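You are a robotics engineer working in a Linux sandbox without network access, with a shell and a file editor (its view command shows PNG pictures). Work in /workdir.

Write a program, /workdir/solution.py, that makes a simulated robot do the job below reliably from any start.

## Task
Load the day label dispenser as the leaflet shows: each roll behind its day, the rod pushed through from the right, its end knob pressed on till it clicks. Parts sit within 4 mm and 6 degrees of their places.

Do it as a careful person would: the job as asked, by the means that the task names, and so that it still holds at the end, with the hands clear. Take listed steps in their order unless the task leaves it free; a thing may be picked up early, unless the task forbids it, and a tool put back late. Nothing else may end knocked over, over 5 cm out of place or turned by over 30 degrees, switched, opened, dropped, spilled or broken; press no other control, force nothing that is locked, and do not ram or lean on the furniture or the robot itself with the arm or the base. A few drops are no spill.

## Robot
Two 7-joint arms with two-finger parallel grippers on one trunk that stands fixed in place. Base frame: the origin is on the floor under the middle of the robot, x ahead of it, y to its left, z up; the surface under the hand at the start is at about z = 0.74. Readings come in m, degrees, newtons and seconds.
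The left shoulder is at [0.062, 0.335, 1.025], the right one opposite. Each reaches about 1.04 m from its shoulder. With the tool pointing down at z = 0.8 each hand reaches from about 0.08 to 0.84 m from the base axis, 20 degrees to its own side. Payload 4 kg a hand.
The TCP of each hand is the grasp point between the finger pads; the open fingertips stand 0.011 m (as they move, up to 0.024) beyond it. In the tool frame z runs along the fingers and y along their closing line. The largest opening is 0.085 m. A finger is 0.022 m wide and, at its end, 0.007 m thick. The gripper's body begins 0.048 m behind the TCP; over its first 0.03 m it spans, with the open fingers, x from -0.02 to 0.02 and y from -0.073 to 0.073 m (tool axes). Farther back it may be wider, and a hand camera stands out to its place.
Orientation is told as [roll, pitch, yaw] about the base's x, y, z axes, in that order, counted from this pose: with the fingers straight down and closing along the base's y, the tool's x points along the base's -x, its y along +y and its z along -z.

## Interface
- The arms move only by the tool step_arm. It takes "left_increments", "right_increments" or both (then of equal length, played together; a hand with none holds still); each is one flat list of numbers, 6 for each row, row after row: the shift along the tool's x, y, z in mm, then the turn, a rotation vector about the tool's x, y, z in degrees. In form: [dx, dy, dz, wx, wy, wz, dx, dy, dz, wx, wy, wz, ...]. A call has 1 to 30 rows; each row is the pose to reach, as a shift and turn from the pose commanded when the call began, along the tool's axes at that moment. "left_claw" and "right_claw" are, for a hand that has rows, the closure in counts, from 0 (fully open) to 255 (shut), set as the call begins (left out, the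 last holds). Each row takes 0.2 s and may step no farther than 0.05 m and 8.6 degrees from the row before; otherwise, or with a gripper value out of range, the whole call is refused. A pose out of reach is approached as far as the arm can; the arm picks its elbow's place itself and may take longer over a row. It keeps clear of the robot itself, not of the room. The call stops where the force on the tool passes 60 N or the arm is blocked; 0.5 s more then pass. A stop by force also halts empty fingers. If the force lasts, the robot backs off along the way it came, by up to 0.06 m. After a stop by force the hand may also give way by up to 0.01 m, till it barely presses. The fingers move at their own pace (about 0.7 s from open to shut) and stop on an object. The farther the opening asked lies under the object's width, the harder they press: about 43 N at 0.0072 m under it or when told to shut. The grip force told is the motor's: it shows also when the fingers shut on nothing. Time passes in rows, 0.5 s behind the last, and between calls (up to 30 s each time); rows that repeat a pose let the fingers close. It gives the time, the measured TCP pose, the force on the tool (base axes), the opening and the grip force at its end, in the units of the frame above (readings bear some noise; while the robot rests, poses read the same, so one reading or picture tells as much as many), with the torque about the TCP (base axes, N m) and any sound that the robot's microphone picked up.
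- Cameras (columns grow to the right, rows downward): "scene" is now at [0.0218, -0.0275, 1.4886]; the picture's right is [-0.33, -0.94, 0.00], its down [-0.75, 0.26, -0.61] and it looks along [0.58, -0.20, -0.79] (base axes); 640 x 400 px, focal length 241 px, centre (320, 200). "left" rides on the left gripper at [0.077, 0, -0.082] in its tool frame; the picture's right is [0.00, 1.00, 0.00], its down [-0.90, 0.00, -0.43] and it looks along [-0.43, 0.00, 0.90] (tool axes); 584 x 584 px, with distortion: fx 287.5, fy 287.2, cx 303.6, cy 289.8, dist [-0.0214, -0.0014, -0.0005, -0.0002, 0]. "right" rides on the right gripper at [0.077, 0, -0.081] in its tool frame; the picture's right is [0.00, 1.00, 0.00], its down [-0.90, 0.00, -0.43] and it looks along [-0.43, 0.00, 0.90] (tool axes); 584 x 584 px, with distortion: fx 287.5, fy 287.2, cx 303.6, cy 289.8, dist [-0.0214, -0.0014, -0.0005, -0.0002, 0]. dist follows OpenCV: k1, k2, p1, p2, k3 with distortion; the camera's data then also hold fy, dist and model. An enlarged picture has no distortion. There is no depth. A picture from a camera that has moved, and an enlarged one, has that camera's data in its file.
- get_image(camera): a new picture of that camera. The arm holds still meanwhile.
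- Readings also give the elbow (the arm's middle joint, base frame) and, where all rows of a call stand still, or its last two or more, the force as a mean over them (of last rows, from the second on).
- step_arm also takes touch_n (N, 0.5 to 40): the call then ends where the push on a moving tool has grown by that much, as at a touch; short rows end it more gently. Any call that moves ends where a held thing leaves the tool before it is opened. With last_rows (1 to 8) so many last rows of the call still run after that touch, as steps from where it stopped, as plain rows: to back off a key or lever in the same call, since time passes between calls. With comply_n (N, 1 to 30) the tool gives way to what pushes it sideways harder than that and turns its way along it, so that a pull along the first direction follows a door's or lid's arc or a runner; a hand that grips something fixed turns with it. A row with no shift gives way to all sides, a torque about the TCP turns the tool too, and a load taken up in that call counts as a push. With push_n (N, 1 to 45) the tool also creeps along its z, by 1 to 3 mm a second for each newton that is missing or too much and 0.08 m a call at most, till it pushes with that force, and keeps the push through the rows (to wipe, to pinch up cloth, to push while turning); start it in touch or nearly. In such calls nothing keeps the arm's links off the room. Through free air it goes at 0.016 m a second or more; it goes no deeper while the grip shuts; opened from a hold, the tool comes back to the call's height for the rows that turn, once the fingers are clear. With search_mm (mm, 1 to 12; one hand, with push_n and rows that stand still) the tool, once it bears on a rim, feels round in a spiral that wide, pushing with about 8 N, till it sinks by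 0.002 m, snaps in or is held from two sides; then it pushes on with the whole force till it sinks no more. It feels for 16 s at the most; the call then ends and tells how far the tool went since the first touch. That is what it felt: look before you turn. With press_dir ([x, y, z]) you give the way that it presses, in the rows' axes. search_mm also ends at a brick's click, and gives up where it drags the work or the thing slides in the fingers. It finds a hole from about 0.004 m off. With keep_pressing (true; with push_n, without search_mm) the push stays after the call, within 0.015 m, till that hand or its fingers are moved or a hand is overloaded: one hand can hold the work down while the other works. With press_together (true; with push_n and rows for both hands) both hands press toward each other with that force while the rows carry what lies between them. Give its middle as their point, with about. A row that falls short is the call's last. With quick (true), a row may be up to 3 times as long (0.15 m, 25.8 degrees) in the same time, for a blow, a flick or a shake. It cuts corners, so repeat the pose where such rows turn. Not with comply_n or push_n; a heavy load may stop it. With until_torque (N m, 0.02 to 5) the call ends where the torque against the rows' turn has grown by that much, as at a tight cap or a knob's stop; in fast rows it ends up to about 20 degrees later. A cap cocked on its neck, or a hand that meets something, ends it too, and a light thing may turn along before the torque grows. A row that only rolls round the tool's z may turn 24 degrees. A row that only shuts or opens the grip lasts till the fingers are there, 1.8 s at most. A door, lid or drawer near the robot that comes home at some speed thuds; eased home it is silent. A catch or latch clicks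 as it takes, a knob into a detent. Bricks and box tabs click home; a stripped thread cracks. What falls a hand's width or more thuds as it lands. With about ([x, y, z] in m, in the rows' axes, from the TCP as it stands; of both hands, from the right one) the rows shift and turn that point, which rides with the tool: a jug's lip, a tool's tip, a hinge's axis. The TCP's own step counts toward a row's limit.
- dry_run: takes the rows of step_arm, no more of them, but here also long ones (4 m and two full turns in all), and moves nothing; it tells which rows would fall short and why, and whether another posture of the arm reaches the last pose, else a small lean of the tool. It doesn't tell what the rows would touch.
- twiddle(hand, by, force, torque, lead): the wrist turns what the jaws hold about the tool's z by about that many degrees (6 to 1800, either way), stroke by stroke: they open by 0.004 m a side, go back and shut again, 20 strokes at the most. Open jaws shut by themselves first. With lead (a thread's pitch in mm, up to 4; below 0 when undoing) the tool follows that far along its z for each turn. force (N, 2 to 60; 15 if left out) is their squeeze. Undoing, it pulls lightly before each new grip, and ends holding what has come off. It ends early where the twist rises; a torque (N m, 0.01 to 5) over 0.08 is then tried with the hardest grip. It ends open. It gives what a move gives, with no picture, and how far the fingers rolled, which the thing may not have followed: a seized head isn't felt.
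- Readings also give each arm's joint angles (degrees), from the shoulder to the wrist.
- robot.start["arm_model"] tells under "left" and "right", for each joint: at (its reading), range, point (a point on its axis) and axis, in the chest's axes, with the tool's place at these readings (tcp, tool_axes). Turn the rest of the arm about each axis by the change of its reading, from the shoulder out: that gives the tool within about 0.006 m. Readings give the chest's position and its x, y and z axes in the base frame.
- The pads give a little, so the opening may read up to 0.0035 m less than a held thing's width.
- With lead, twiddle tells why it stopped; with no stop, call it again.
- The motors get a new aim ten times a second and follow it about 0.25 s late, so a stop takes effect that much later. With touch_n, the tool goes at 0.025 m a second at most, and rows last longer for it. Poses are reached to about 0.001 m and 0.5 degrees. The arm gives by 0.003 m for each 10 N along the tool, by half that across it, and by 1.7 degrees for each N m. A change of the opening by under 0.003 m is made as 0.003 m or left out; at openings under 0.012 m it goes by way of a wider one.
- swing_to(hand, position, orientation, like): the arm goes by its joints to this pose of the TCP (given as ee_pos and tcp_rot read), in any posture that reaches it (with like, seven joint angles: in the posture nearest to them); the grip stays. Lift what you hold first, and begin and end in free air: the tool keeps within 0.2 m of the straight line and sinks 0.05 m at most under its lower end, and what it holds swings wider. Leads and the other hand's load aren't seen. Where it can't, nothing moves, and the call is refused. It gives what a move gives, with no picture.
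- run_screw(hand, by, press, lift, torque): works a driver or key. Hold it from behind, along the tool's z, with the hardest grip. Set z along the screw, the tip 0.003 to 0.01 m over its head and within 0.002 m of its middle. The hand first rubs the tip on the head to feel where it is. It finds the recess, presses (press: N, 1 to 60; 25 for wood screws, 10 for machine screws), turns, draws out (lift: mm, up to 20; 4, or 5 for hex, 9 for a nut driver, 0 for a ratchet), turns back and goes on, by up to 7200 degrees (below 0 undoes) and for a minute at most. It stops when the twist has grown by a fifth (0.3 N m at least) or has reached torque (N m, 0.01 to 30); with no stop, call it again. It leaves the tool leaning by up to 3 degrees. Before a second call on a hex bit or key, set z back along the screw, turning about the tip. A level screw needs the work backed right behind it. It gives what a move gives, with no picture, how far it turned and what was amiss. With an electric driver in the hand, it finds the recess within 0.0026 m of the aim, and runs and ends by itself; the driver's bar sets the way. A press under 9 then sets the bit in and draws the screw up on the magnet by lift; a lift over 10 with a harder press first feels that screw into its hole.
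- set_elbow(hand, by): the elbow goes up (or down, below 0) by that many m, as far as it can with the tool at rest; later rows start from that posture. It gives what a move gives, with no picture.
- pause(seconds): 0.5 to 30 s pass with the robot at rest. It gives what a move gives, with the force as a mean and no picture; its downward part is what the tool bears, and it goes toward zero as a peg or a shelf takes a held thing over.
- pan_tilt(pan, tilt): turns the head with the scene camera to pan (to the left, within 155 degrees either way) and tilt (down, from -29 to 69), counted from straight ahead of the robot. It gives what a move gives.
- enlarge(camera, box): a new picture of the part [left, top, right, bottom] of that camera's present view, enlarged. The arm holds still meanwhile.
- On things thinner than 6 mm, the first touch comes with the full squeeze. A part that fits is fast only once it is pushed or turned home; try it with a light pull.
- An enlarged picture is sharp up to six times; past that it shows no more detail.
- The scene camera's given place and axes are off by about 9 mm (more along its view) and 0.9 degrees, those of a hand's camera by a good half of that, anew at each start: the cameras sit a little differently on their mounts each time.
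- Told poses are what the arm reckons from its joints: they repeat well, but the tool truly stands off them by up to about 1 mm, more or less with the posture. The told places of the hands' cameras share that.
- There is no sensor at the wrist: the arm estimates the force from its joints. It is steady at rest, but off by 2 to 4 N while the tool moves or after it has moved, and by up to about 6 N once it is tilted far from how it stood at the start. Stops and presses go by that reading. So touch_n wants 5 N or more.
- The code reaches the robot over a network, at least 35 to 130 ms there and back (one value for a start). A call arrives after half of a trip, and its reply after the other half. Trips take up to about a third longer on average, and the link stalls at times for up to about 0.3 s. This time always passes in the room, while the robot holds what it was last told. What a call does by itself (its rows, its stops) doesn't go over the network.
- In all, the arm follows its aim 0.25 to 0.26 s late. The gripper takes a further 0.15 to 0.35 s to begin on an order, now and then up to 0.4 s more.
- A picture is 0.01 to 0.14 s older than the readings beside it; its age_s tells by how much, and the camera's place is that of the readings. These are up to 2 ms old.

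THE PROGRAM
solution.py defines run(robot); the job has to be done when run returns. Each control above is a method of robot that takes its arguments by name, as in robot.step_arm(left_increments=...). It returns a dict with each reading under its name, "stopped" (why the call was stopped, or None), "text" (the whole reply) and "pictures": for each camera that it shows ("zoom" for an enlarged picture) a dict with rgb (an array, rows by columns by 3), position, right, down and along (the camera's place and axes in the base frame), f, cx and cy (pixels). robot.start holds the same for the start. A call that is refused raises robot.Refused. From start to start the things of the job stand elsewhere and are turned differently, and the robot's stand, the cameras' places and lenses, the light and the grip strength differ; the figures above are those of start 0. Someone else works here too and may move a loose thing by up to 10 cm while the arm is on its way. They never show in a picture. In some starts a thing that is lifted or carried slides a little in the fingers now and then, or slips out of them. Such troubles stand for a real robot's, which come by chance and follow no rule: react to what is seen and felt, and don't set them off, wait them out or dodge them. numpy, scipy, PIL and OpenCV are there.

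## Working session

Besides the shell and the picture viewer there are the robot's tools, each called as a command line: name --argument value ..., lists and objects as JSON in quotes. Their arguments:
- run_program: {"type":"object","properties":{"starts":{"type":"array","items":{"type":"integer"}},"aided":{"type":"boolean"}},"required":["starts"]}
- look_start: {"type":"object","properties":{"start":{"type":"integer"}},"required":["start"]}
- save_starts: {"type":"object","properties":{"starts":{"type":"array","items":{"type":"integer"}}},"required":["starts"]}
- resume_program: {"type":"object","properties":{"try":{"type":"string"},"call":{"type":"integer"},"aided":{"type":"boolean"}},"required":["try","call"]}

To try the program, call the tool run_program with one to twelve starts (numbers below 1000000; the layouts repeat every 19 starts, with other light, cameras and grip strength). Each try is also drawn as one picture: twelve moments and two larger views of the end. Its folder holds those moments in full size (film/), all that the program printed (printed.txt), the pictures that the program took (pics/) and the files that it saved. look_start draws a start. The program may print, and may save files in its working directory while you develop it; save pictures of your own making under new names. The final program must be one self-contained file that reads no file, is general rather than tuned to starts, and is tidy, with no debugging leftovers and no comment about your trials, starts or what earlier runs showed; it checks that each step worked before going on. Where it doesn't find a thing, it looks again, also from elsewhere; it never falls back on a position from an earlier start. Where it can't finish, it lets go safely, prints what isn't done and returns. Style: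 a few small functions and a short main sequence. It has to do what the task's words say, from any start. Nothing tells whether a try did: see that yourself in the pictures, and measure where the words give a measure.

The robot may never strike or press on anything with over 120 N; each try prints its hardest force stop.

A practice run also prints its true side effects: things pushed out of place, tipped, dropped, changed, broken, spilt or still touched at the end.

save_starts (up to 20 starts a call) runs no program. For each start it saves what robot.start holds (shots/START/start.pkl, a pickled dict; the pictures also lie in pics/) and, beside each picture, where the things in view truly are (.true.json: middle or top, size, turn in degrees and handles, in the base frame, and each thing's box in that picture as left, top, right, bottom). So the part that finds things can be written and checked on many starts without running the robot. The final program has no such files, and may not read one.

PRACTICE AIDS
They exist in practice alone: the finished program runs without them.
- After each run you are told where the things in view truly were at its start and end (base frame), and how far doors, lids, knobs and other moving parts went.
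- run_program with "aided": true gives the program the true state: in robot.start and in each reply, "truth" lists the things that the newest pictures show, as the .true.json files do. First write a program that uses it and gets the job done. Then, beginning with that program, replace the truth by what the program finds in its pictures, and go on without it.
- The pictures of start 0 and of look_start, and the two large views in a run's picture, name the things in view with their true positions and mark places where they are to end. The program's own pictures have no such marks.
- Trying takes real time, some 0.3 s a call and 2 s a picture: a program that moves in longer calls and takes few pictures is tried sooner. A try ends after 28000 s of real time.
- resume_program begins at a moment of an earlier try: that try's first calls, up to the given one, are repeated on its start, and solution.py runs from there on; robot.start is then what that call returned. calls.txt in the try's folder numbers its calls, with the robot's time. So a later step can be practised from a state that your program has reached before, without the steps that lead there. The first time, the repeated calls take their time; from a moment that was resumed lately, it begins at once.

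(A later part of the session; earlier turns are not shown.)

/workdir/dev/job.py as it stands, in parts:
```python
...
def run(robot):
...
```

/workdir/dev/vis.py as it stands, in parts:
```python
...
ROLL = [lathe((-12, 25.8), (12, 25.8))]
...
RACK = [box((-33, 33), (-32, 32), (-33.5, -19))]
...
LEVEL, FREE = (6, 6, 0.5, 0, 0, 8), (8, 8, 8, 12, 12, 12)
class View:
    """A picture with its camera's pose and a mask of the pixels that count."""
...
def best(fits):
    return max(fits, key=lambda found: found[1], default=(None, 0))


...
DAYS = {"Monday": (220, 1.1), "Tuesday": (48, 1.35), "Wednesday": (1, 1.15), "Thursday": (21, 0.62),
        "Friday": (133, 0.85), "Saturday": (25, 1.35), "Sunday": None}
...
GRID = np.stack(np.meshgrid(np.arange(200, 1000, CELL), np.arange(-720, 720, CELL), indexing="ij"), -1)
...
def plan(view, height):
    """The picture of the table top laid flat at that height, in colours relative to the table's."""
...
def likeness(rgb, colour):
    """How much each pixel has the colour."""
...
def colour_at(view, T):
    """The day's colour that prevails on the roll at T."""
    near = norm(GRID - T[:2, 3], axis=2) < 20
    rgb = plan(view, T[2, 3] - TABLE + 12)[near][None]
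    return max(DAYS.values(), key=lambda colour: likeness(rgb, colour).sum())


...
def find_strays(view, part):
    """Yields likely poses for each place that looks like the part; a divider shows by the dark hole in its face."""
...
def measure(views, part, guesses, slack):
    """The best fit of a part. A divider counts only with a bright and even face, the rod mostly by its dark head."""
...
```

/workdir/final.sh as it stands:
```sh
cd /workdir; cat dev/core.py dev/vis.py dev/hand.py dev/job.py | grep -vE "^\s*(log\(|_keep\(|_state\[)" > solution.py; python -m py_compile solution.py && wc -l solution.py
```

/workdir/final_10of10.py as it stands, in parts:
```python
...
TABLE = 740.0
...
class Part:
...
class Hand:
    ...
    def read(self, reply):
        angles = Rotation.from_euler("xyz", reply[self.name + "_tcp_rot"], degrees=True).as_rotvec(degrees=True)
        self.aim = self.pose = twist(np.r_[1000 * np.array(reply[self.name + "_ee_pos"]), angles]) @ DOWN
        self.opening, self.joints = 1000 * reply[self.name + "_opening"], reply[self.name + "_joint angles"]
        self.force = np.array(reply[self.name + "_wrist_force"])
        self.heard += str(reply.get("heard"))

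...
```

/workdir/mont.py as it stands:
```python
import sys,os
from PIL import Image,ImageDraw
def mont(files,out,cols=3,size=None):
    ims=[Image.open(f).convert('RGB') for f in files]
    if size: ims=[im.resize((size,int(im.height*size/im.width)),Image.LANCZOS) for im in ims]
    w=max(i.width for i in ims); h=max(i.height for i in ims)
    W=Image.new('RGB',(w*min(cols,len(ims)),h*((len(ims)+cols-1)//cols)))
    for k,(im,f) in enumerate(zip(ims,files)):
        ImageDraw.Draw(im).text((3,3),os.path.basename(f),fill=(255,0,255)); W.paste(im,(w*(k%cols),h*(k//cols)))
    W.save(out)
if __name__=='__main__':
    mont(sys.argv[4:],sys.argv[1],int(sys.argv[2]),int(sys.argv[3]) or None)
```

View /tmp/a.png

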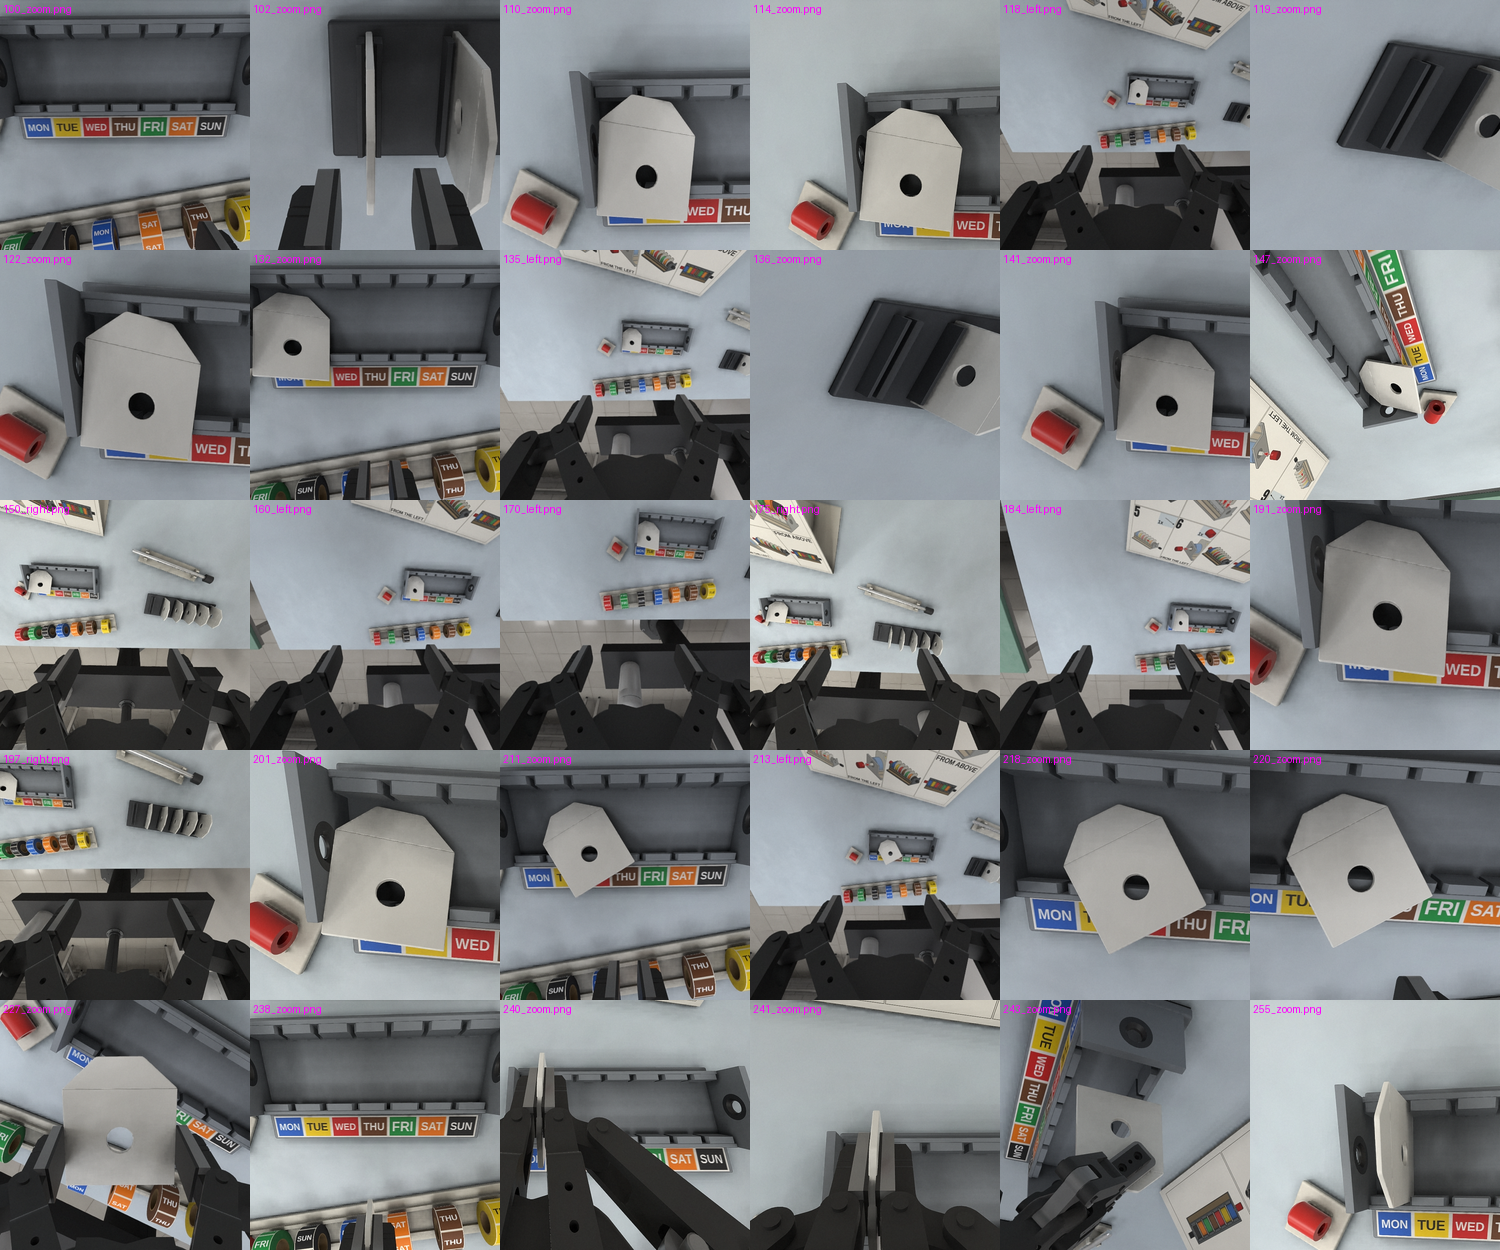

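```bash
cd /workdir; sh final.sh; python chk.py | tail -7; awk 'length>120' solution.py; grep -n "log(\|_keep\|_state" solution.py; cp solution.py final_D.py
```

```text
1593 solution.py
unused local pinch distance
undefined set()
unused {'run', 'SIDE_WALL'}
longest [(25, 'pick'), (20, 'fit'), (19, 'pass_over'), (18, 'solve_mount'), (18, 'push_through'), (18, 'play'), (18, 'cap'), (17, 'thread')] 166
unused methods {'__iter__', '__init__'}
unknown attrs set()
dups set()
332:    off = ((hue - colour[0] + 180) % 360 - 180) / 14, np.log((val + 0.01) / colour[1]) / 0.55
502:    level = np.log(view.sample(uv).mean(1) + 10)
```

run_program --starts '[4019,4020,4021,4022,4023,4024,4025,4026,4027,4033]'

```text
start 4019: the program ran to its end; ended at 1049 s after 586 calls; force stops 0; side effects: none; picture: runs/069_start4019/film.png
truly, at the start (base frame, m): label dispenser middle [0.605, 0.03, 0.768], turned -88.0 degrees; roll divider middle [0.603, -0.193, 0.786], turned -94.0 degrees; roll divider middle [0.6, -0.235, 0.786], turned -94.0 degrees; roll divider middle [0.597, -0.277, 0.786], turned -94.0 degrees; roll divider middle [0.595, -0.319, 0.786], turned -94.0 degrees; roll divider middle [0.592, -0.361, 0.786], turned -94.0 degrees; roll divider middle [0.589, -0.403, 0.786], turned -94.0 degrees; monday label roll middle [0.452, 0.142, 0.773], turned -86.0 degrees; tuesday label roll middle [0.479, -0.024, 0.773], turned -86.0 degrees; wednesday label roll middle [0.425, 0.307, 0.773], turned -86.0 degrees; thursday label roll middle [0.47, 0.031, 0.773], turned -86.0 degrees; friday label roll middle [0.434, 0.252, 0.773], turned -86.0 degrees; saturday label roll middle [0.461, 0.086, 0.773], turned -86.0 degrees; sunday label roll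 middle [0.443, 0.197, 0.773], turned -86.0 degrees; dispenser rod middle [0.69, -0.316, 0.767], turned -180.0 degrees; end knob middle [0.571, 0.254, 0.76], turned -26.0 degrees
truly, at the end (base frame, m): label dispenser middle [0.605, 0.033, 0.768], turned -88.0 degrees; roll divider middle [0.611, 0.111, 0.788], turned -88.0 degrees; roll divider middle [0.613, 0.08, 0.788], turned -88.0 degrees; roll divider middle [0.614, 0.049, 0.788], turned -88.0 degrees; roll divider middle [0.614, 0.017, 0.788], turned -88.0 degrees; roll divider middle [0.615, -0.044, 0.788], turned -88.0 degrees; roll divider middle [0.616, -0.014, 0.788], turned -88.0 degrees; monday label roll middle [0.61, 0.126, 0.776], turned 2.0 degrees; tuesday label roll middle [0.612, 0.096, 0.776], turned 2.0 degrees; wednesday label roll middle [0.614, 0.063, 0.776], turned -179.0 degrees; thursday label roll middle [0.612, 0.033, 0.776], turned 2.0 degrees; friday label roll middle [0.616, 0.002, 0.776], turned -177.0 degrees; saturday label roll middle [0.617, -0.029, 0.776], turned -179.0 degrees; sunday label roll middle [0.617, -0.06, 0.776], turned -178.0 degrees; dispenser rod middle [0.614, 0.027, 0.777], turned -178.0 degrees; end knob middle [0.61, 0.161, 0.777], turned 2.0 degrees

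start 4020: the program ran to its end; ended at 665 s after 407 calls; force stops 0; side effects: none; picture: runs/069_start4020/film.png
truly, at the start (base frame, m): label dispenser middle [0.592, 0.182, 0.768], turned -100.0 degrees; roll divider middle [0.561, -0.079, 0.786], turned -116.0 degrees; roll divider middle [0.542, -0.117, 0.786], turned -116.0 degrees; roll divider middle [0.524, -0.154, 0.786], turned -116.0 degrees; roll divider middle [0.505, -0.192, 0.786], turned -116.0 degrees; roll divider middle [0.487, -0.23, 0.786], turned -116.0 degrees; roll divider middle [0.468, -0.268, 0.786], turned -116.0 degrees; monday label roll middle [0.428, 0.215, 0.773], turned 0.0 degrees; tuesday label roll middle [0.425, 0.047, 0.773], turned 0.0 degrees; wednesday label roll middle [0.431, 0.382, 0.773], turned 0.0 degrees; thursday label roll middle [0.426, 0.103, 0.773], turned 0.0 degrees; friday label roll middle [0.43, 0.326, 0.773], turned 0.0 degrees; saturday label roll middle [0.427, 0.159, 0.773], turned 0.0 degrees; sunday label roll middle [0.429, 0.271, 0.773], turned 0.0 degrees; dispenser rod middle [0.694, -0.127, 0.767], turned -170.0 degrees; end knob middle [0.685, 0.414, 0.76], turned 3.0 degrees
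truly, at the end (base frame, m): label dispenser middle [0.593, 0.182, 0.768], turned -100.0 degrees; roll divider middle [0.615, 0.256, 0.788], turned -100.0 degrees; roll divider middle [0.611, 0.226, 0.788], turned -100.0 degrees; roll divider middle [0.605, 0.196, 0.788], turned -100.0 degrees; roll divider middle [0.588, 0.104, 0.788], turned -100.0 degrees; roll divider middle [0.599, 0.165, 0.788], turned -100.0 degrees; roll divider middle [0.593, 0.135, 0.788], turned -100.0 degrees; monday label roll middle [0.619, 0.271, 0.776], turned -9.0 degrees; tuesday label roll middle [0.613, 0.242, 0.776], turned -10.0 degrees; wednesday label roll middle [0.607, 0.21, 0.776], turned 171.0 degrees; thursday label roll middle [0.601, 0.18, 0.776], turned 170.0 degrees; friday label roll middle [0.596, 0.15, 0.776], turned 170.0 degrees; saturday label roll middle [0.591, 0.118, 0.776], turned 170.0 degrees; sunday label roll middle [0.586, 0.089, 0.776], turned -11.0 degrees; dispenser rod middle [0.601, 0.174, 0.777], turned 170.0 degrees; end knob middle [0.624, 0.306, 0.777], turned -10.0 degrees

start 4021: the program ran to its end; ended at 687 s after 410 calls; force stops 0; side effects: none; picture: runs/069_start4021/film.png
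truly, at the start (base frame, m): label dispenser middle [0.73, 0.103, 0.768], turned -85.0 degrees; roll divider middle [0.629, -0.068, 0.786], turned -76.0 degrees; roll divider middle [0.639, -0.109, 0.786], turned -76.0 degrees; roll divider middle [0.649, -0.149, 0.786], turned -76.0 degrees; roll divider middle [0.659, -0.19, 0.786], turned -76.0 degrees; roll divider middle [0.669, -0.231, 0.786], turned -76.0 degrees; roll divider middle [0.679, -0.272, 0.786], turned -76.0 degrees; monday label roll middle [0.558, 0.227, 0.773], turned -88.0 degrees; tuesday label roll middle [0.562, 0.059, 0.773], turned -88.0 degrees; wednesday label roll middle [0.554, 0.395, 0.773], turned -89.0 degrees; thursday label roll middle [0.561, 0.115, 0.773], turned -89.0 degrees; friday label roll middle [0.556, 0.339, 0.773], turned -88.0 degrees; saturday label roll middle [0.559, 0.171, 0.773], turned -88.0 degrees; sunday label roll middle [0.557, 0.283, 0.773], turned -89.0 degrees; dispenser rod middle [0.856, -0.035, 0.767], turned -170.0 degrees; end knob middle [0.851, 0.27, 0.76], turned -26.0 degrees
truly, at the end (base frame, m): label dispenser middle [0.728, 0.109, 0.768], turned -83.0 degrees; roll divider middle [0.728, 0.187, 0.788], turned -84.0 degrees; roll divider middle [0.747, 0.033, 0.788], turned -84.0 degrees; roll divider middle [0.731, 0.156, 0.788], turned -84.0 degrees; monday label roll middle [0.727, 0.202, 0.776], turned 7.0 degrees; tuesday label roll middle [0.73, 0.171, 0.776], turned 7.0 degrees; wednesday label roll middle [0.734, 0.14, 0.776], turned -174.0 degrees; thursday label roll middle [0.739, 0.11, 0.776], turned 7.0 degrees; friday label roll middle [0.743, 0.079, 0.776], turned 7.0 degrees; saturday label roll middle [0.747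, 0.048, 0.776], turned 7.0 degrees; sunday label roll middle [0.75, 0.018, 0.776], turned 7.0 degrees; dispenser rod middle [0.738, 0.103, 0.777], turned 6.0 degrees; end knob middle [0.723, 0.236, 0.777], turned 6.0 degrees; roll rest middle [0.558, 0.227, 0.746], turned -89.0 degrees; divider stand middle [0.654, -0.17, 0.751], turned -76.0 degrees

start 4022: the program ran to its end; ended at 701 s after 418 calls; force stops 0; side effects: none; picture: runs/069_start4022/film.png
truly, at the start (base frame, m): label dispenser middle [0.57, 0.064, 0.768], turned -84.0 degrees; roll divider middle [0.507, -0.105, 0.786], turned -92.0 degrees; roll divider middle [0.505, -0.147, 0.786], turned -92.0 degrees; roll divider middle [0.503, -0.189, 0.786], turned -92.0 degrees; roll divider middle [0.501, -0.231, 0.786], turned -92.0 degrees; roll divider middle [0.5, -0.273, 0.786], turned -92.0 degrees; roll divider middle [0.498, -0.315, 0.786], turned -92.0 degrees; monday label roll middle [0.4, 0.205, 0.773], turned -86.0 degrees; tuesday label roll middle [0.417, 0.038, 0.773], turned -86.0 degrees; wednesday label roll middle [0.383, 0.372, 0.773], turned -86.0 degrees; thursday label roll middle [0.411, 0.094, 0.773], turned -86.0 degrees; friday label roll middle [0.388, 0.317, 0.773], turned -86.0 degrees; saturday label roll middle [0.406, 0.149, 0.773], turned -86.0 degrees; sunday label roll middle [0.394, 0.261, 0.773], turned -86.0 degrees; dispenser rod middle [0.614, -0.224, 0.767], turned -168.0 degrees; end knob middle [0.509, 0.321, 0.76], turned 12.0 degrees
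truly, at the end (base frame, m): label dispenser middle [0.569, 0.072, 0.768], turned -97.0 degrees; roll divider middle [0.588, 0.148, 0.788], turned -97.0 degrees; roll divider middle [0.57, -0.006, 0.788], turned -97.0 degrees; roll divider middle [0.583, 0.118, 0.788], turned -97.0 degrees; roll divider middle [0.58, 0.086, 0.788], turned -96.0 degrees; roll divider middle [0.576, 0.056, 0.788], turned -97.0 degrees; roll divider middle [0.573, 0.025, 0.788], turned -97.0 degrees; monday label roll middle [0.589, 0.163, 0.776], turned -6.0 degrees; tuesday label roll middle [0.584, 0.132, 0.776], turned -6.0 degrees; wednesday label roll middle [0.581, 0.102, 0.776], turned -7.0 degrees; thursday label roll middle [0.58, 0.071, 0.776], turned 174.0 degrees; friday label roll middle [0.577, 0.039, 0.776], turned 173.0 degrees; saturday label roll middle [0.573, 0.009, 0.776], turned 173.0 degrees; sunday label roll middle [0.57, -0.022, 0.776], turned 174.0 degrees; dispenser rod middle [0.578, 0.065, 0.777], turned 173.0 degrees; end knob middle [0.593, 0.198, 0.777], turned -6.0 degrees

start 4023: the program ran to its end; ended at 856 s after 488 calls; force stops 0; side effects: none; picture: runs/069_start4023/film.png
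truly, at the start (base frame, m): label dispenser middle [0.683, 0.002, 0.768], turned -93.0 degrees; roll divider middle [0.503, -0.115, 0.786], turned -93.0 degrees; roll divider middle [0.501, -0.157, 0.786], turned -93.0 degrees; roll divider middle [0.499, -0.199, 0.786], turned -93.0 degrees; roll divider middle [0.497, -0.24, 0.786], turned -93.0 degrees; roll divider middle [0.495, -0.282, 0.786], turned -93.0 degrees; roll divider middle [0.493, -0.324, 0.786], turned -93.0 degrees; monday label roll middle [0.504, 0.217, 0.773], turned -89.0 degrees; tuesday label roll middle [0.515, 0.049, 0.773], turned -89.0 degrees; wednesday label roll middle [0.493, 0.384, 0.773], turned -90.0 degrees; thursday label roll middle [0.511, 0.105, 0.773], turned -90.0 degrees; friday label roll middle [0.496, 0.328, 0.773], turned -89.0 degrees; saturday label roll middle [0.508, 0.161, 0.773], turned -89.0 degrees; sunday label roll middle [0.5, 0.273, 0.773], turned -90.0 degrees; dispenser rod middle [0.723, -0.268, 0.767], turned 176.0 degrees; end knob middle [0.767, 0.171, 0.76], turned 19.0 degrees
truly, at the end (base frame, m): label dispenser middle [0.682, 0.002, 0.768], turned -93.0 degrees; roll divider middle [0.695, 0.08, 0.788], turned -93.0 degrees; roll divider middle [0.694, 0.049, 0.788], turned -92.0 degrees; roll divider middle [0.693, 0.017, 0.788], turned -93.0 degrees; roll divider middle [0.69, -0.014, 0.788], turned -93.0 degrees; roll divider middle [0.689, -0.044, 0.788], turned -93.0 degrees; roll divider middle [0.689, -0.075, 0.788], turned -93.0 degrees; monday label roll middle [0.697, 0.095, 0.776], turned 178.0 degrees; tuesday label roll middle [0.696, 0.064, 0.776], turned 178.0 degrees; wednesday label roll middle [0.694, 0.032, 0.776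], turned 178.0 degrees; thursday label roll middle [0.693, 0.002, 0.776], turned 178.0 degrees; friday label roll middle [0.693, -0.03, 0.776], turned -3.0 degrees; saturday label roll middle [0.687, -0.061, 0.776], turned 178.0 degrees; sunday label roll middle [0.69, -0.09, 0.775], turned -2.0 degrees; dispenser rod middle [0.692, -0.004, 0.777], turned 177.0 degrees; end knob middle [0.698, 0.13, 0.777], turned -2.0 degrees

start 4024: the program ran to its end; ended at 667 s after 401 calls; force stops 0; side effects: none; picture: runs/069_start4024/film.png
truly, at the start (base frame, m): label dispenser middle [0.63, 0.131, 0.768], turned -97.0 degrees; roll divider middle [0.537, -0.113, 0.786], turned -60.0 degrees; roll divider middle [0.558, -0.149, 0.786], turned -60.0 degrees; roll divider middle [0.579, -0.186, 0.786], turned -60.0 degrees; roll divider middle [0.599, -0.222, 0.786], turned -60.0 degrees; roll divider middle [0.62, -0.259, 0.786], turned -60.0 degrees; roll divider middle [0.641, -0.295, 0.786], turned -60.0 degrees; monday label roll middle [0.497, 0.216, 0.773], turned 0.0 degrees; tuesday label roll middle [0.49, 0.048, 0.773], turned 0.0 degrees; wednesday label roll middle [0.504, 0.384, 0.773], turned 0.0 degrees; thursday label roll middle [0.492, 0.104, 0.773], turned 0.0 degrees; friday label roll middle [0.502, 0.328, 0.773], turned 0.0 degrees; saturday label roll middle [0.495, 0.16, 0.773], turned 0.0 degrees; sunday label roll middle [0.5, 0.272, 0.773], turned 0.0 degrees; dispenser rod middle [0.733, -0.162, 0.767], turned -174.0 degrees; end knob middle [0.653, 0.303, 0.76], turned -20.0 degrees
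truly, at the end (base frame, m): label dispenser middle [0.63, 0.135, 0.768], turned -97.0 degrees; roll divider middle [0.649, 0.211, 0.788], turned -97.0 degrees; roll divider middle [0.645, 0.18, 0.788], turned -97.0 degrees; roll divider middle [0.642, 0.15, 0.788], turned -97.0 degrees; roll divider middle [0.637, 0.119, 0.788], turned -97.0 degrees; roll divider middle [0.634, 0.088, 0.788], turned -97.0 degrees; roll divider middle [0.63, 0.058, 0.788], turned -97.0 degrees; monday label roll middle [0.652, 0.226, 0.776], turned -7.0 degrees; tuesday label roll middle [0.647, 0.196, 0.776], turned -7.0 degrees; wednesday label roll middle [0.642, 0.164, 0.776], turned -7.0 degrees; thursday label roll middle [0.639, 0.134, 0.776], turned 173.0 degrees; friday label roll middle [0.637, 0.103, 0.776], turned 174.0 degrees; saturday label roll middle [0.633, 0.072, 0.776], turned 173.0 degrees; sunday label roll middle [0.63, 0.041, 0.776], turned 172.0 degrees; dispenser rod middle [0.638, 0.128, 0.777], turned 173.0 degrees; end knob middle [0.655, 0.261, 0.777], turned -7.0 degrees

start 4025: the program ran to its end; ended at 751 s after 462 calls; force stops 0; side effects: none; picture: runs/069_start4025/film.png
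truly, at the start (base frame, m): label dispenser middle [0.668, 0.119, 0.768], turned -65.0 degrees; roll divider middle [0.426, -0.046, 0.786], turned -87.0 degrees; roll divider middle [0.428, -0.088, 0.786], turned -87.0 degrees; roll divider middle [0.43, -0.13, 0.786], turned -87.0 degrees; roll divider middle [0.432, -0.172, 0.786], turned -87.0 degrees; roll divider middle [0.434, -0.214, 0.786], turned -87.0 degrees; roll divider middle [0.435, -0.256, 0.786], turned -87.0 degrees; monday label roll middle [0.5, 0.22, 0.773], turned -88.0 degrees; tuesday label roll middle [0.515, 0.053, 0.773], turned -88.0 degrees; wednesday label roll middle [0.485, 0.387, 0.773], turned -88.0 degrees; thursday label roll middle [0.51, 0.108, 0.773], turned -88.0 degrees; friday label roll middle [0.49, 0.332, 0.773], turned -88.0 degrees; saturday label roll middle [0.505, 0.164, 0.773], turned -88.0 degrees; sunday label roll middle [0.495, 0.276, 0.773], turned -88.0 degrees; dispenser rod middle [0.693, -0.201, 0.767], turned 165.0 degrees; end knob middle [0.698, 0.348, 0.76], turned -32.0 degrees
truly, at the end (base frame, m): label dispenser middle [0.668, 0.119, 0.768], turned -65.0 degrees; roll divider middle [0.644, 0.193, 0.788], turned -65.0 degrees; roll divider middle [0.657, 0.165, 0.788], turned -65.0 degrees; roll divider middle [0.71, 0.053, 0.788], turned -65.0 degrees; roll divider middle [0.67, 0.137, 0.788], turned -65.0 degrees; roll divider middle [0.683, 0.109, 0.788], turned 115.0 degrees; roll divider middle [0.696, 0.081, 0.788], turned -65.0 degrees; monday label roll middle [0.637, 0.207, 0.776], turned -153.0 degrees; tuesday label roll middle [0.649, 0.179, 0.776], turned 26.0 degrees; wednesday label roll middle [0.664, 0.15, 0.776], turned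 25.0 degrees; thursday label roll middle [0.677, 0.123, 0.776], turned -155.0 degrees; friday label roll middle [0.691, 0.095, 0.776], turned 26.0 degrees; saturday label roll middle [0.703, 0.067, 0.776], turned -153.0 degrees; sunday label roll middle [0.718, 0.04, 0.776], turned 25.0 degrees; dispenser rod middle [0.679, 0.118, 0.777], turned -155.0 degrees; end knob middle [0.622, 0.239, 0.777], turned 25.0 degrees

start 4026: the program ran to its end; ended at 699 s after 423 calls; force stops 0; side effects: none; picture: runs/069_start4026/film.png
truly, at the start (base frame, m): label dispenser middle [0.5, 0.069, 0.768], turned -90.0 degrees; roll divider middle [0.4, -0.195, 0.786], turned -88.0 degrees; roll divider middle [0.401, -0.237, 0.786], turned -88.0 degrees; roll divider middle [0.403, -0.279, 0.786], turned -88.0 degrees; roll divider middle [0.404, -0.321, 0.786], turned -88.0 degrees; roll divider middle [0.405, -0.363, 0.786], turned -88.0 degrees; roll divider middle [0.407, -0.405, 0.786], turned -88.0 degrees; monday label roll middle [0.349, 0.198, 0.773], turned -88.0 degrees; tuesday label roll middle [0.358, 0.031, 0.773], turned -88.0 degrees; wednesday label roll middle [0.34, 0.366, 0.773], turned -89.0 degrees; thursday label roll middle [0.355, 0.087, 0.773], turned -89.0 degrees; friday label roll middle [0.343, 0.31, 0.773], turned -88.0 degrees; saturday label roll middle [0.352, 0.143, 0.773], turned -88.0 degrees; sunday label roll middle [0.346, 0.254, 0.773], turned -90.0 degrees; dispenser rod middle [0.516, -0.272, 0.767], turned -164.0 degrees; end knob middle [0.667, 0.21, 0.76], turned -34.0 degrees
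truly, at the end (base frame, m): label dispenser middle [0.502, 0.077, 0.768], turned -102.0 degrees; roll divider middle [0.528, 0.15, 0.788], turned -102.0 degrees; roll divider middle [0.521, 0.12, 0.788], turned -102.0 degrees; roll divider middle [0.516, 0.09, 0.788], turned -102.0 degrees; roll divider middle [0.495, 0.0, 0.788], turned -102.0 degrees; roll divider middle [0.508, 0.059, 0.788], turned -102.0 degrees; roll divider middle [0.502, 0.03, 0.788], turned -102.0 degrees; monday label roll middle [0.531, 0.165, 0.775], turned 165.0 degrees; tuesday label roll middle [0.524, 0.136, 0.776], turned -12.0 degrees; wednesday label roll middle [0.517, 0.105, 0.776], turned -11.0 degrees; thursday label roll middle [0.512, 0.075, 0.776], turned 168.0 degrees; friday label roll middle [0.506, 0.044, 0.776], turned 168.0 degrees; saturday label roll middle [0.499, 0.014, 0.776], turned 169.0 degrees; sunday label roll middle [0.492, -0.017, 0.776], turned 167.0 degrees; dispenser rod middle [0.511, 0.069, 0.777], turned 168.0 degrees; end knob middle [0.539, 0.2, 0.777], turned -12.0 degrees

start 4027: the program ran to its end; ended at 719 s after 420 calls; force stops 0; side effects: none; picture: runs/069_start4027/film.png
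truly, at the start (base frame, m): label dispenser middle [0.615, -0.024, 0.768], turned 96.0 degrees; roll divider middle [0.537, -0.199, 0.786], turned -92.0 degrees; roll divider middle [0.535, -0.241, 0.786], turned -92.0 degrees; roll divider middle [0.534, -0.283, 0.786], turned -92.0 degrees; roll divider middle [0.532, -0.325, 0.786], turned -92.0 degrees; roll divider middle [0.531, -0.367, 0.786], turned -92.0 degrees; roll divider middle [0.529, -0.409, 0.786], turned -92.0 degrees; monday label roll middle [0.446, 0.147, 0.773], turned -86.0 degrees; tuesday label roll middle [0.461, -0.02, 0.773], turned -86.0 degrees; wednesday label roll middle [0.431, 0.315, 0.773], turned -86.0 degrees; thursday label roll middle [0.456, 0.036, 0.773], turned -86.0 degrees; friday label roll middle [0.436, 0.259, 0.773], turned -86.0 degrees; saturday label roll middle [0.451, 0.092, 0.773], turned -86.0 degrees; sunday label roll middle [0.441, 0.203, 0.773], turned -86.0 degrees; dispenser rod middle [0.757, -0.285, 0.767], turned 170.0 degrees; end knob middle [0.747, 0.258, 0.76], turned -30.0 degrees
truly, at the end (base frame, m): label dispenser middle [0.595, -0.02, 0.768], turned -84.0 degrees; roll divider middle [0.596, 0.058, 0.788], turned -84.0 degrees; roll divider middle [0.599, 0.026, 0.788], turned -84.0 degrees; roll divider middle [0.602, -0.004, 0.788], turned -84.0 degrees; roll divider middle [0.606, -0.035, 0.788], turned -84.0 degrees; roll divider middle [0.609, -0.065, 0.788], turned -84.0 degrees; roll divider middle [0.612, -0.097, 0.788], turned -84.0 degrees; monday label roll middle [0.594, 0.073, 0.776], turned -175.0 degrees; tuesday label roll middle [0.598, 0.043, 0.776], turned -174.0 degrees; wednesday label roll middle [0.601,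 0.011, 0.776], turned -174.0 degrees; thursday label roll middle [0.604, -0.02, 0.776], turned -174.0 degrees; friday label roll middle [0.608, -0.05, 0.775], turned -176.0 degrees; saturday label roll middle [0.611, -0.08, 0.776], turned -174.0 degrees; sunday label roll middle [0.616, -0.112, 0.776], turned -173.0 degrees; dispenser rod middle [0.605, -0.025, 0.777], turned -174.0 degrees; end knob middle [0.59, 0.108, 0.777], turned -174.0 degrees

start 4033: the program ran to its end; ended at 669 s after 418 calls; force stops 0; side effects: none; picture: runs/069_start4033/film.png
truly, at the start (base frame, m): label dispenser middle [0.589, 0.197, 0.768], turned -87.0 degrees; roll divider middle [0.511, -0.097, 0.786], turned -99.0 degrees; roll divider middle [0.504, -0.138, 0.786], turned -99.0 degrees; roll divider middle [0.497, -0.18, 0.786], turned -99.0 degrees; roll divider middle [0.491, -0.221, 0.786], turned -99.0 degrees; roll divider middle [0.484, -0.263, 0.786], turned -99.0 degrees; roll divider middle [0.478, -0.304, 0.786], turned -99.0 degrees; monday label roll middle [0.417, 0.234, 0.773], turned 0.0 degrees; tuesday label roll middle [0.436, 0.067, 0.773], turned 0.0 degrees; wednesday label roll middle [0.397, 0.401, 0.773], turned 0.0 degrees; thursday label roll middle [0.43, 0.123, 0.773], turned 0.0 degrees; friday label roll middle [0.404, 0.345, 0.773], turned 0.0 degrees; saturday label roll middle [0.423, 0.178, 0.773], turned 0.0 degrees; sunday label roll middle [0.41, 0.29, 0.773], turned 0.0 degrees; dispenser rod middle [0.637, -0.154, 0.767], turned 162.0 degrees; end knob middle [0.563, 0.364, 0.76], turned -35.0 degrees
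truly, at the end (base frame, m): label dispenser middle [0.587, 0.202, 0.768], turned -93.0 degrees; roll divider middle [0.602, 0.279, 0.788], turned -93.0 degrees; roll divider middle [0.594, 0.155, 0.788], turned -93.0 degrees; roll divider middle [0.599, 0.248, 0.788], turned -93.0 degrees; roll divider middle [0.598, 0.217, 0.788], turned -94.0 degrees; roll divider middle [0.596, 0.185, 0.788], turned -93.0 degrees; roll divider middle [0.591, 0.124, 0.788], turned -93.0 degrees; monday label roll middle [0.6, 0.295, 0.776], turned -3.0 degrees; tuesday label roll middle [0.598, 0.262, 0.776], turned -4.0 degrees; wednesday label roll middle [0.598, 0.232, 0.776], turned -5.0 degrees; thursday label roll middle [0.597, 0.201, 0.776], turned 176.0 degrees; friday label roll middle [0.596, 0.17, 0.776], turned 177.0 degrees; saturday label roll middle [0.593, 0.139, 0.776], turned -3.0 degrees; sunday label roll middle [0.59, 0.108, 0.776], turned -3.0 degrees; dispenser rod middle [0.596, 0.195, 0.777], turned 176.0 degrees; end knob middle [0.605, 0.329, 0.777], turned -3.0 degrees
```

```bash
cd /workdir; for d in runs/069_*; do echo $d $(cat $d/printed.txt | head -3) $(grep get_image $d/calls.txt | awk '{print $1}' | tr '\n' ' '); done; python - <<'EOF'
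import glob, subprocess
fs = sorted(glob.glob('runs/069_start4021/pics/*.png'))[-2:]
for s in (4019, 4023, 4025):
    ps = sorted(glob.glob(f'runs/069_start{s}/pics/*.png'))
    idx = [i for i,p in enumerate(ps) if not p.endswith('zoom.png') and int(p.split('/')[-1][:3])>90]
    print(s, [ps[i].split('/')[-1] for i in idx])
    fs += [ps[i-1] for i in idx][:6]
subprocess.run(['python','mont.py','/tmp/a.png','5','300']+fs)
EOF
```

```text
runs/069_start4019 2 4 47 50 56 66 105 313 319 331 340 344 353 357 363 368 378 442 458
runs/069_start4020 2 4 49 52 58 68
runs/069_start4021 2 4 45 48 54 63
runs/069_start4022 2 4 49 52 58 68
runs/069_start4023 2 4 45 48 52 61 304 355
runs/069_start4024 2 4 47 50 54 64
runs/069_start4025 2 4 47 54 60 69 154
runs/069_start4026 2 4 53 56 62 72
runs/069_start4027 2 4 45 48 52 62
runs/069_start4033 2 4 49 52 58 68
4019 ['128_right.png', '354_left.png', '360_right.png', '373_left.png', '383_left.png', '387_right.png', '397_left.png', '401_right.png', '407_left.png', '412_left.png', '423_right.png', '490_left.png', '507_right.png']
4023 ['342_left.png', '396_right.png']
4025 ['183_left.png']
```

View /tmp/a.png

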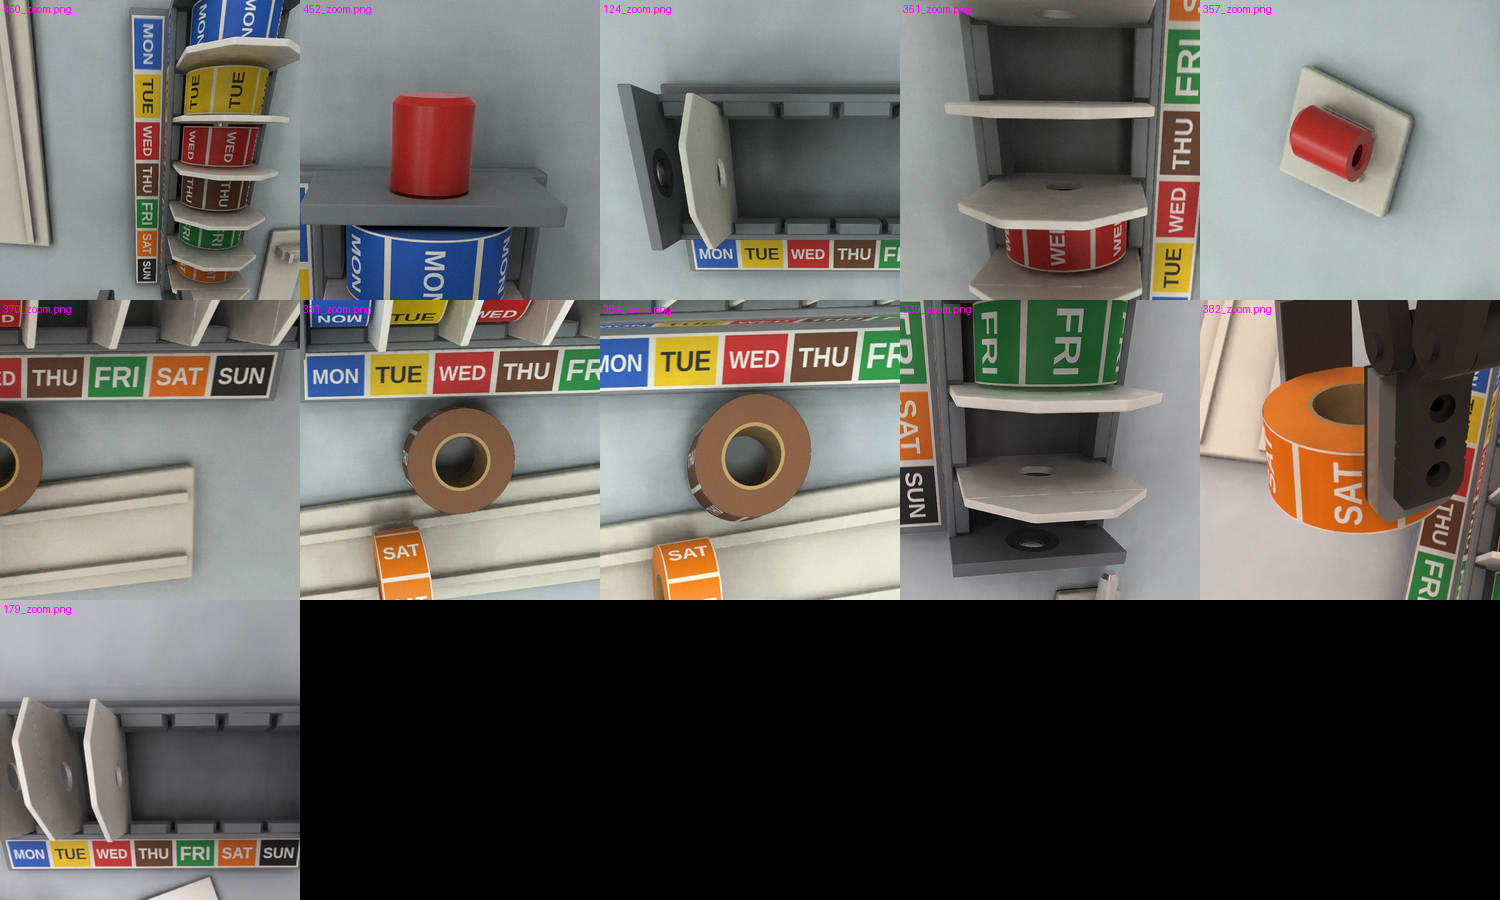

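```bash
cd /workdir; python - <<'EOF'
import glob, subprocess
ps = [p for p in sorted(glob.glob('runs/069_start4019/pics/*.png')) if 352 <= int(p.split('/')[-1][:3]) <= 430 or 488 <= int(p.split('/')[-1][:3]) <= 530]
print(len(ps))
subprocess.run(['python','mont.py','/tmp/a.png','8','190']+ps)
EOF
```

```text
58
```

View /tmp/a.png

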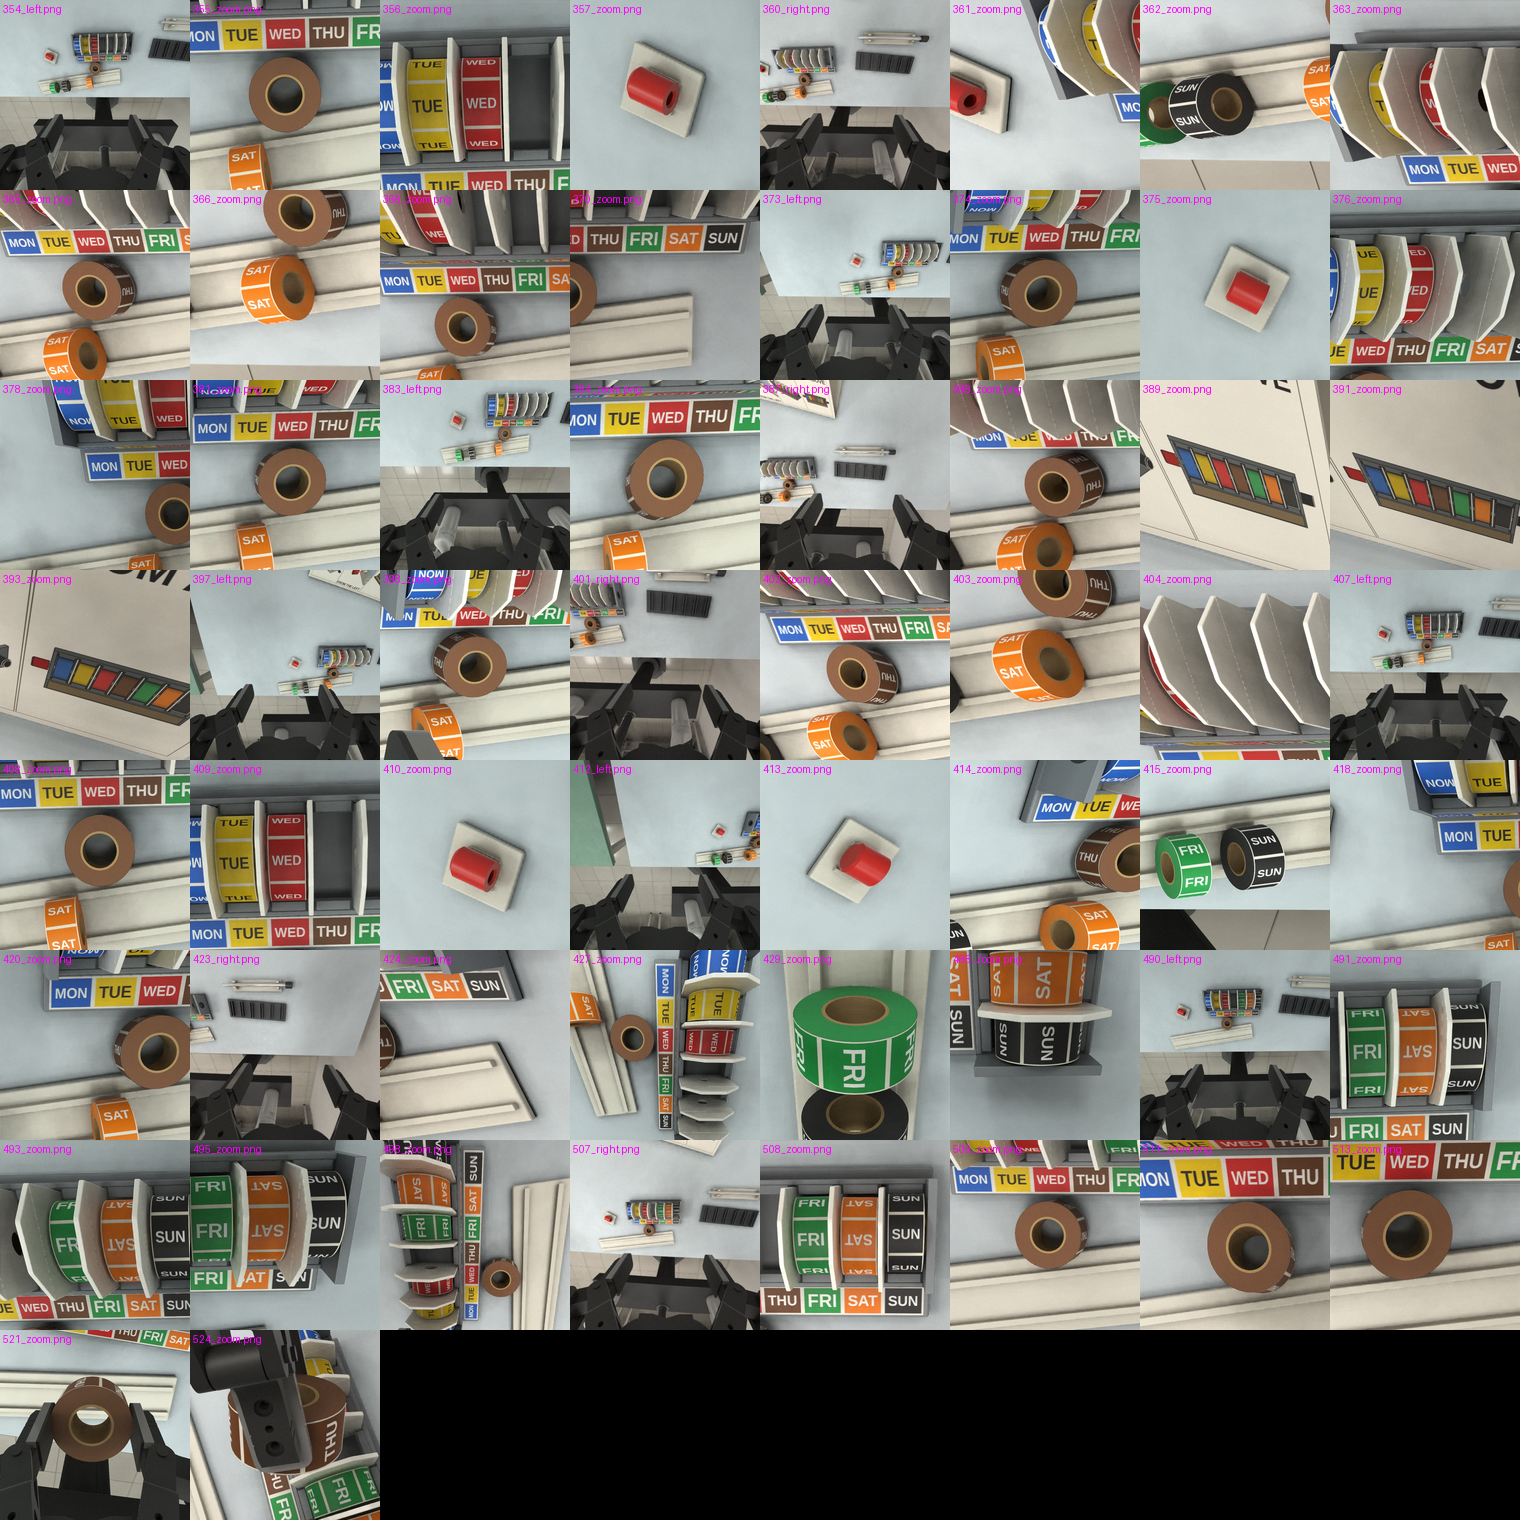

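```bash
cd /workdir; cat > br.py <<'EOF'
import sys, pickle, json, glob, os, numpy as np, cv2
src = ''.join(open(f'dev/{n}.py').read() for n in ('core','vis','hand','job'))
exec(src); log=lambda *a: None
np.set_printoptions(precision=2, suppress=True)
def load(p):
    d = json.load(open(p[:-4]+'.json')); d = {a: np.array(b) if isinstance(b, list) else b for a,b in d.items()}
    d['rgb'] = cv2.imread(p)[...,::-1]
    return View(d)
P='runs/069_start4019/pics/'
part = Part('Thursday roll', ROLL, RACK, np.eye(4), 51, 20, (0,0), DAYS['Thursday'])
for ov, zs in ('354_left', [355]), ('360_right',[365]), ('373_left',[374]), ('383_left',[384]), ('407_left',[408]), ('490_left',[]), ('507_right',[509]):
    view = load(P+ov+'.png')
    rgb = plan(view, 24)
    for n, guesses in enumerate(find_strays(view, part)):
        T = guesses[0]
        near = norm(GRID - T[:2, 3], axis=2) < 20
        px = plan(view, T[2, 3] - TABLE + 12)[near][None]
        print(ov, n, T[:3,3], 'hsv', np.median(cv2.cvtColor(px, cv2.COLOR_RGB2HSV)[0],0), {d[:3]: round(float(likeness(px,c).mean()),2) for d,c in DAYS.items() if likeness(px,c).mean()>0.03})
        if abs(T[0,3]-515)<25 and abs(T[1,3]-55)<30:
            for z in zs:
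                close = load(P+f'{z}_zoom.png')
                F, s = best(measure(close, part, [g], FREE) for g in guesses)
                print('    fit', round(s,2), F[:3,3], F[:3,1], colour_at(view, F))
EOF
python br.py
```

```text
354_left 0 [523.74  57.91 830.6 ] hsv [26.11  0.43  0.67] {'Thu': 0.48, 'Sat': 0.13, 'Sun': 0.16}
    fit 0.56 [524.67  59.11 827.78] [-0.28  0.8   0.52] (21, 0.62)
354_left 1 [563.13 238.21 765.03] hsv [13.11  0.28  0.9 ] {'Wed': 0.31, 'Thu': 0.07}
360_right 0 [574.74 224.16 769.01] hsv [2.84 0.17 1.  ] {'Wed': 0.19, 'Thu': 0.07}
360_right 1 [450.09 183.38 758.94] hsv [32.2   0.35  0.3 ] {'Thu': 0.1, 'Sun': 0.41}
360_right 2 [548.05  17.62 830.81] hsv [25.45  0.47  0.75] {'Thu': 0.47, 'Sat': 0.2, 'Sun': 0.05}
360_right 3 [460.67  83.14 762.76] hsv [26.18  0.68  0.84] {'Tue': 0.04, 'Thu': 0.42, 'Sat': 0.47}
360_right 4 [567.36 -51.01 759.54] hsv [23.89  0.11  0.96] {'Wed': 0.03, 'Thu': 0.1, 'Sat': 0.33, 'Sun': 0.05}
360_right 5 [619.37  82.09 768.45] hsv [15.86  0.22  0.69] {'Wed': 0.1, 'Thu': 0.07, 'Sun': 0.04}
373_left 0 [521.24  65.76 768.31] hsv [26.58  0.5   0.68] {'Thu': 0.56, 'Sat': 0.17, 'Sun': 0.14}
    fit 0.61 [554.98 109.1  857.43] [-0.67  0.6  -0.44] (21, 0.62)
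373_left 1 [563.65 -33.74 762.55] hsv [25.33  0.11  0.76] {'Thu': 0.1, 'Sat': 0.2, 'Sun': 0.12}
373_left 2 [573.92 264.42 776.95] hsv [21.82  0.17  0.99] {'Wed': 0.33, 'Thu': 0.04}
383_left 0 [514.92  74.3  806.25] hsv [23.21  0.48  0.69] {'Thu': 0.62, 'Sat': 0.18, 'Sun': 0.12}
    fit 0.57 [512.25  75.87 812.76] [-0.17 -0.95 -0.27] (21, 0.62)
407_left 0 [532.73  63.1  850.46] hsv [26.87  0.39  0.68] {'Thu': 0.41, 'Sat': 0.11, 'Sun': 0.15}
    fit 0.55 [529.44  62.57 838.22] [-0.17 -0.92 -0.36] (21, 0.62)
407_left 1 [566.08 227.39 789.89] hsv [16.07  0.22  0.92] {'Wed': 0.3, 'Thu': 0.07}
490_left 0 [608.28 -31.47 796.25] hsv [22.76  0.54  0.76] {'Wed': 0.04, 'Thu': 0.59, 'Sat': 0.24}
490_left 1 [532.69  51.92 824.73] hsv [22.75  0.48  0.63] {'Thu': 0.63, 'Sat': 0.12, 'Sun': 0.18}
507_right 0 [616.79 -34.13 806.46] hsv [22.46  0.54  0.8 ] {'Wed': 0.05, 'Thu': 0.56, 'Sat': 0.28}
507_right 1 [537.71  43.16 810.64] hsv [23.65  0.48  0.7 ] {'Wed': 0.03, 'Thu': 0.63, 'Sat': 0.19, 'Sun': 0.13}
    fit 0.61 [537.36  44.61 805.4 ] [-0.82 -0.38 -0.42] (21, 0.62)
```

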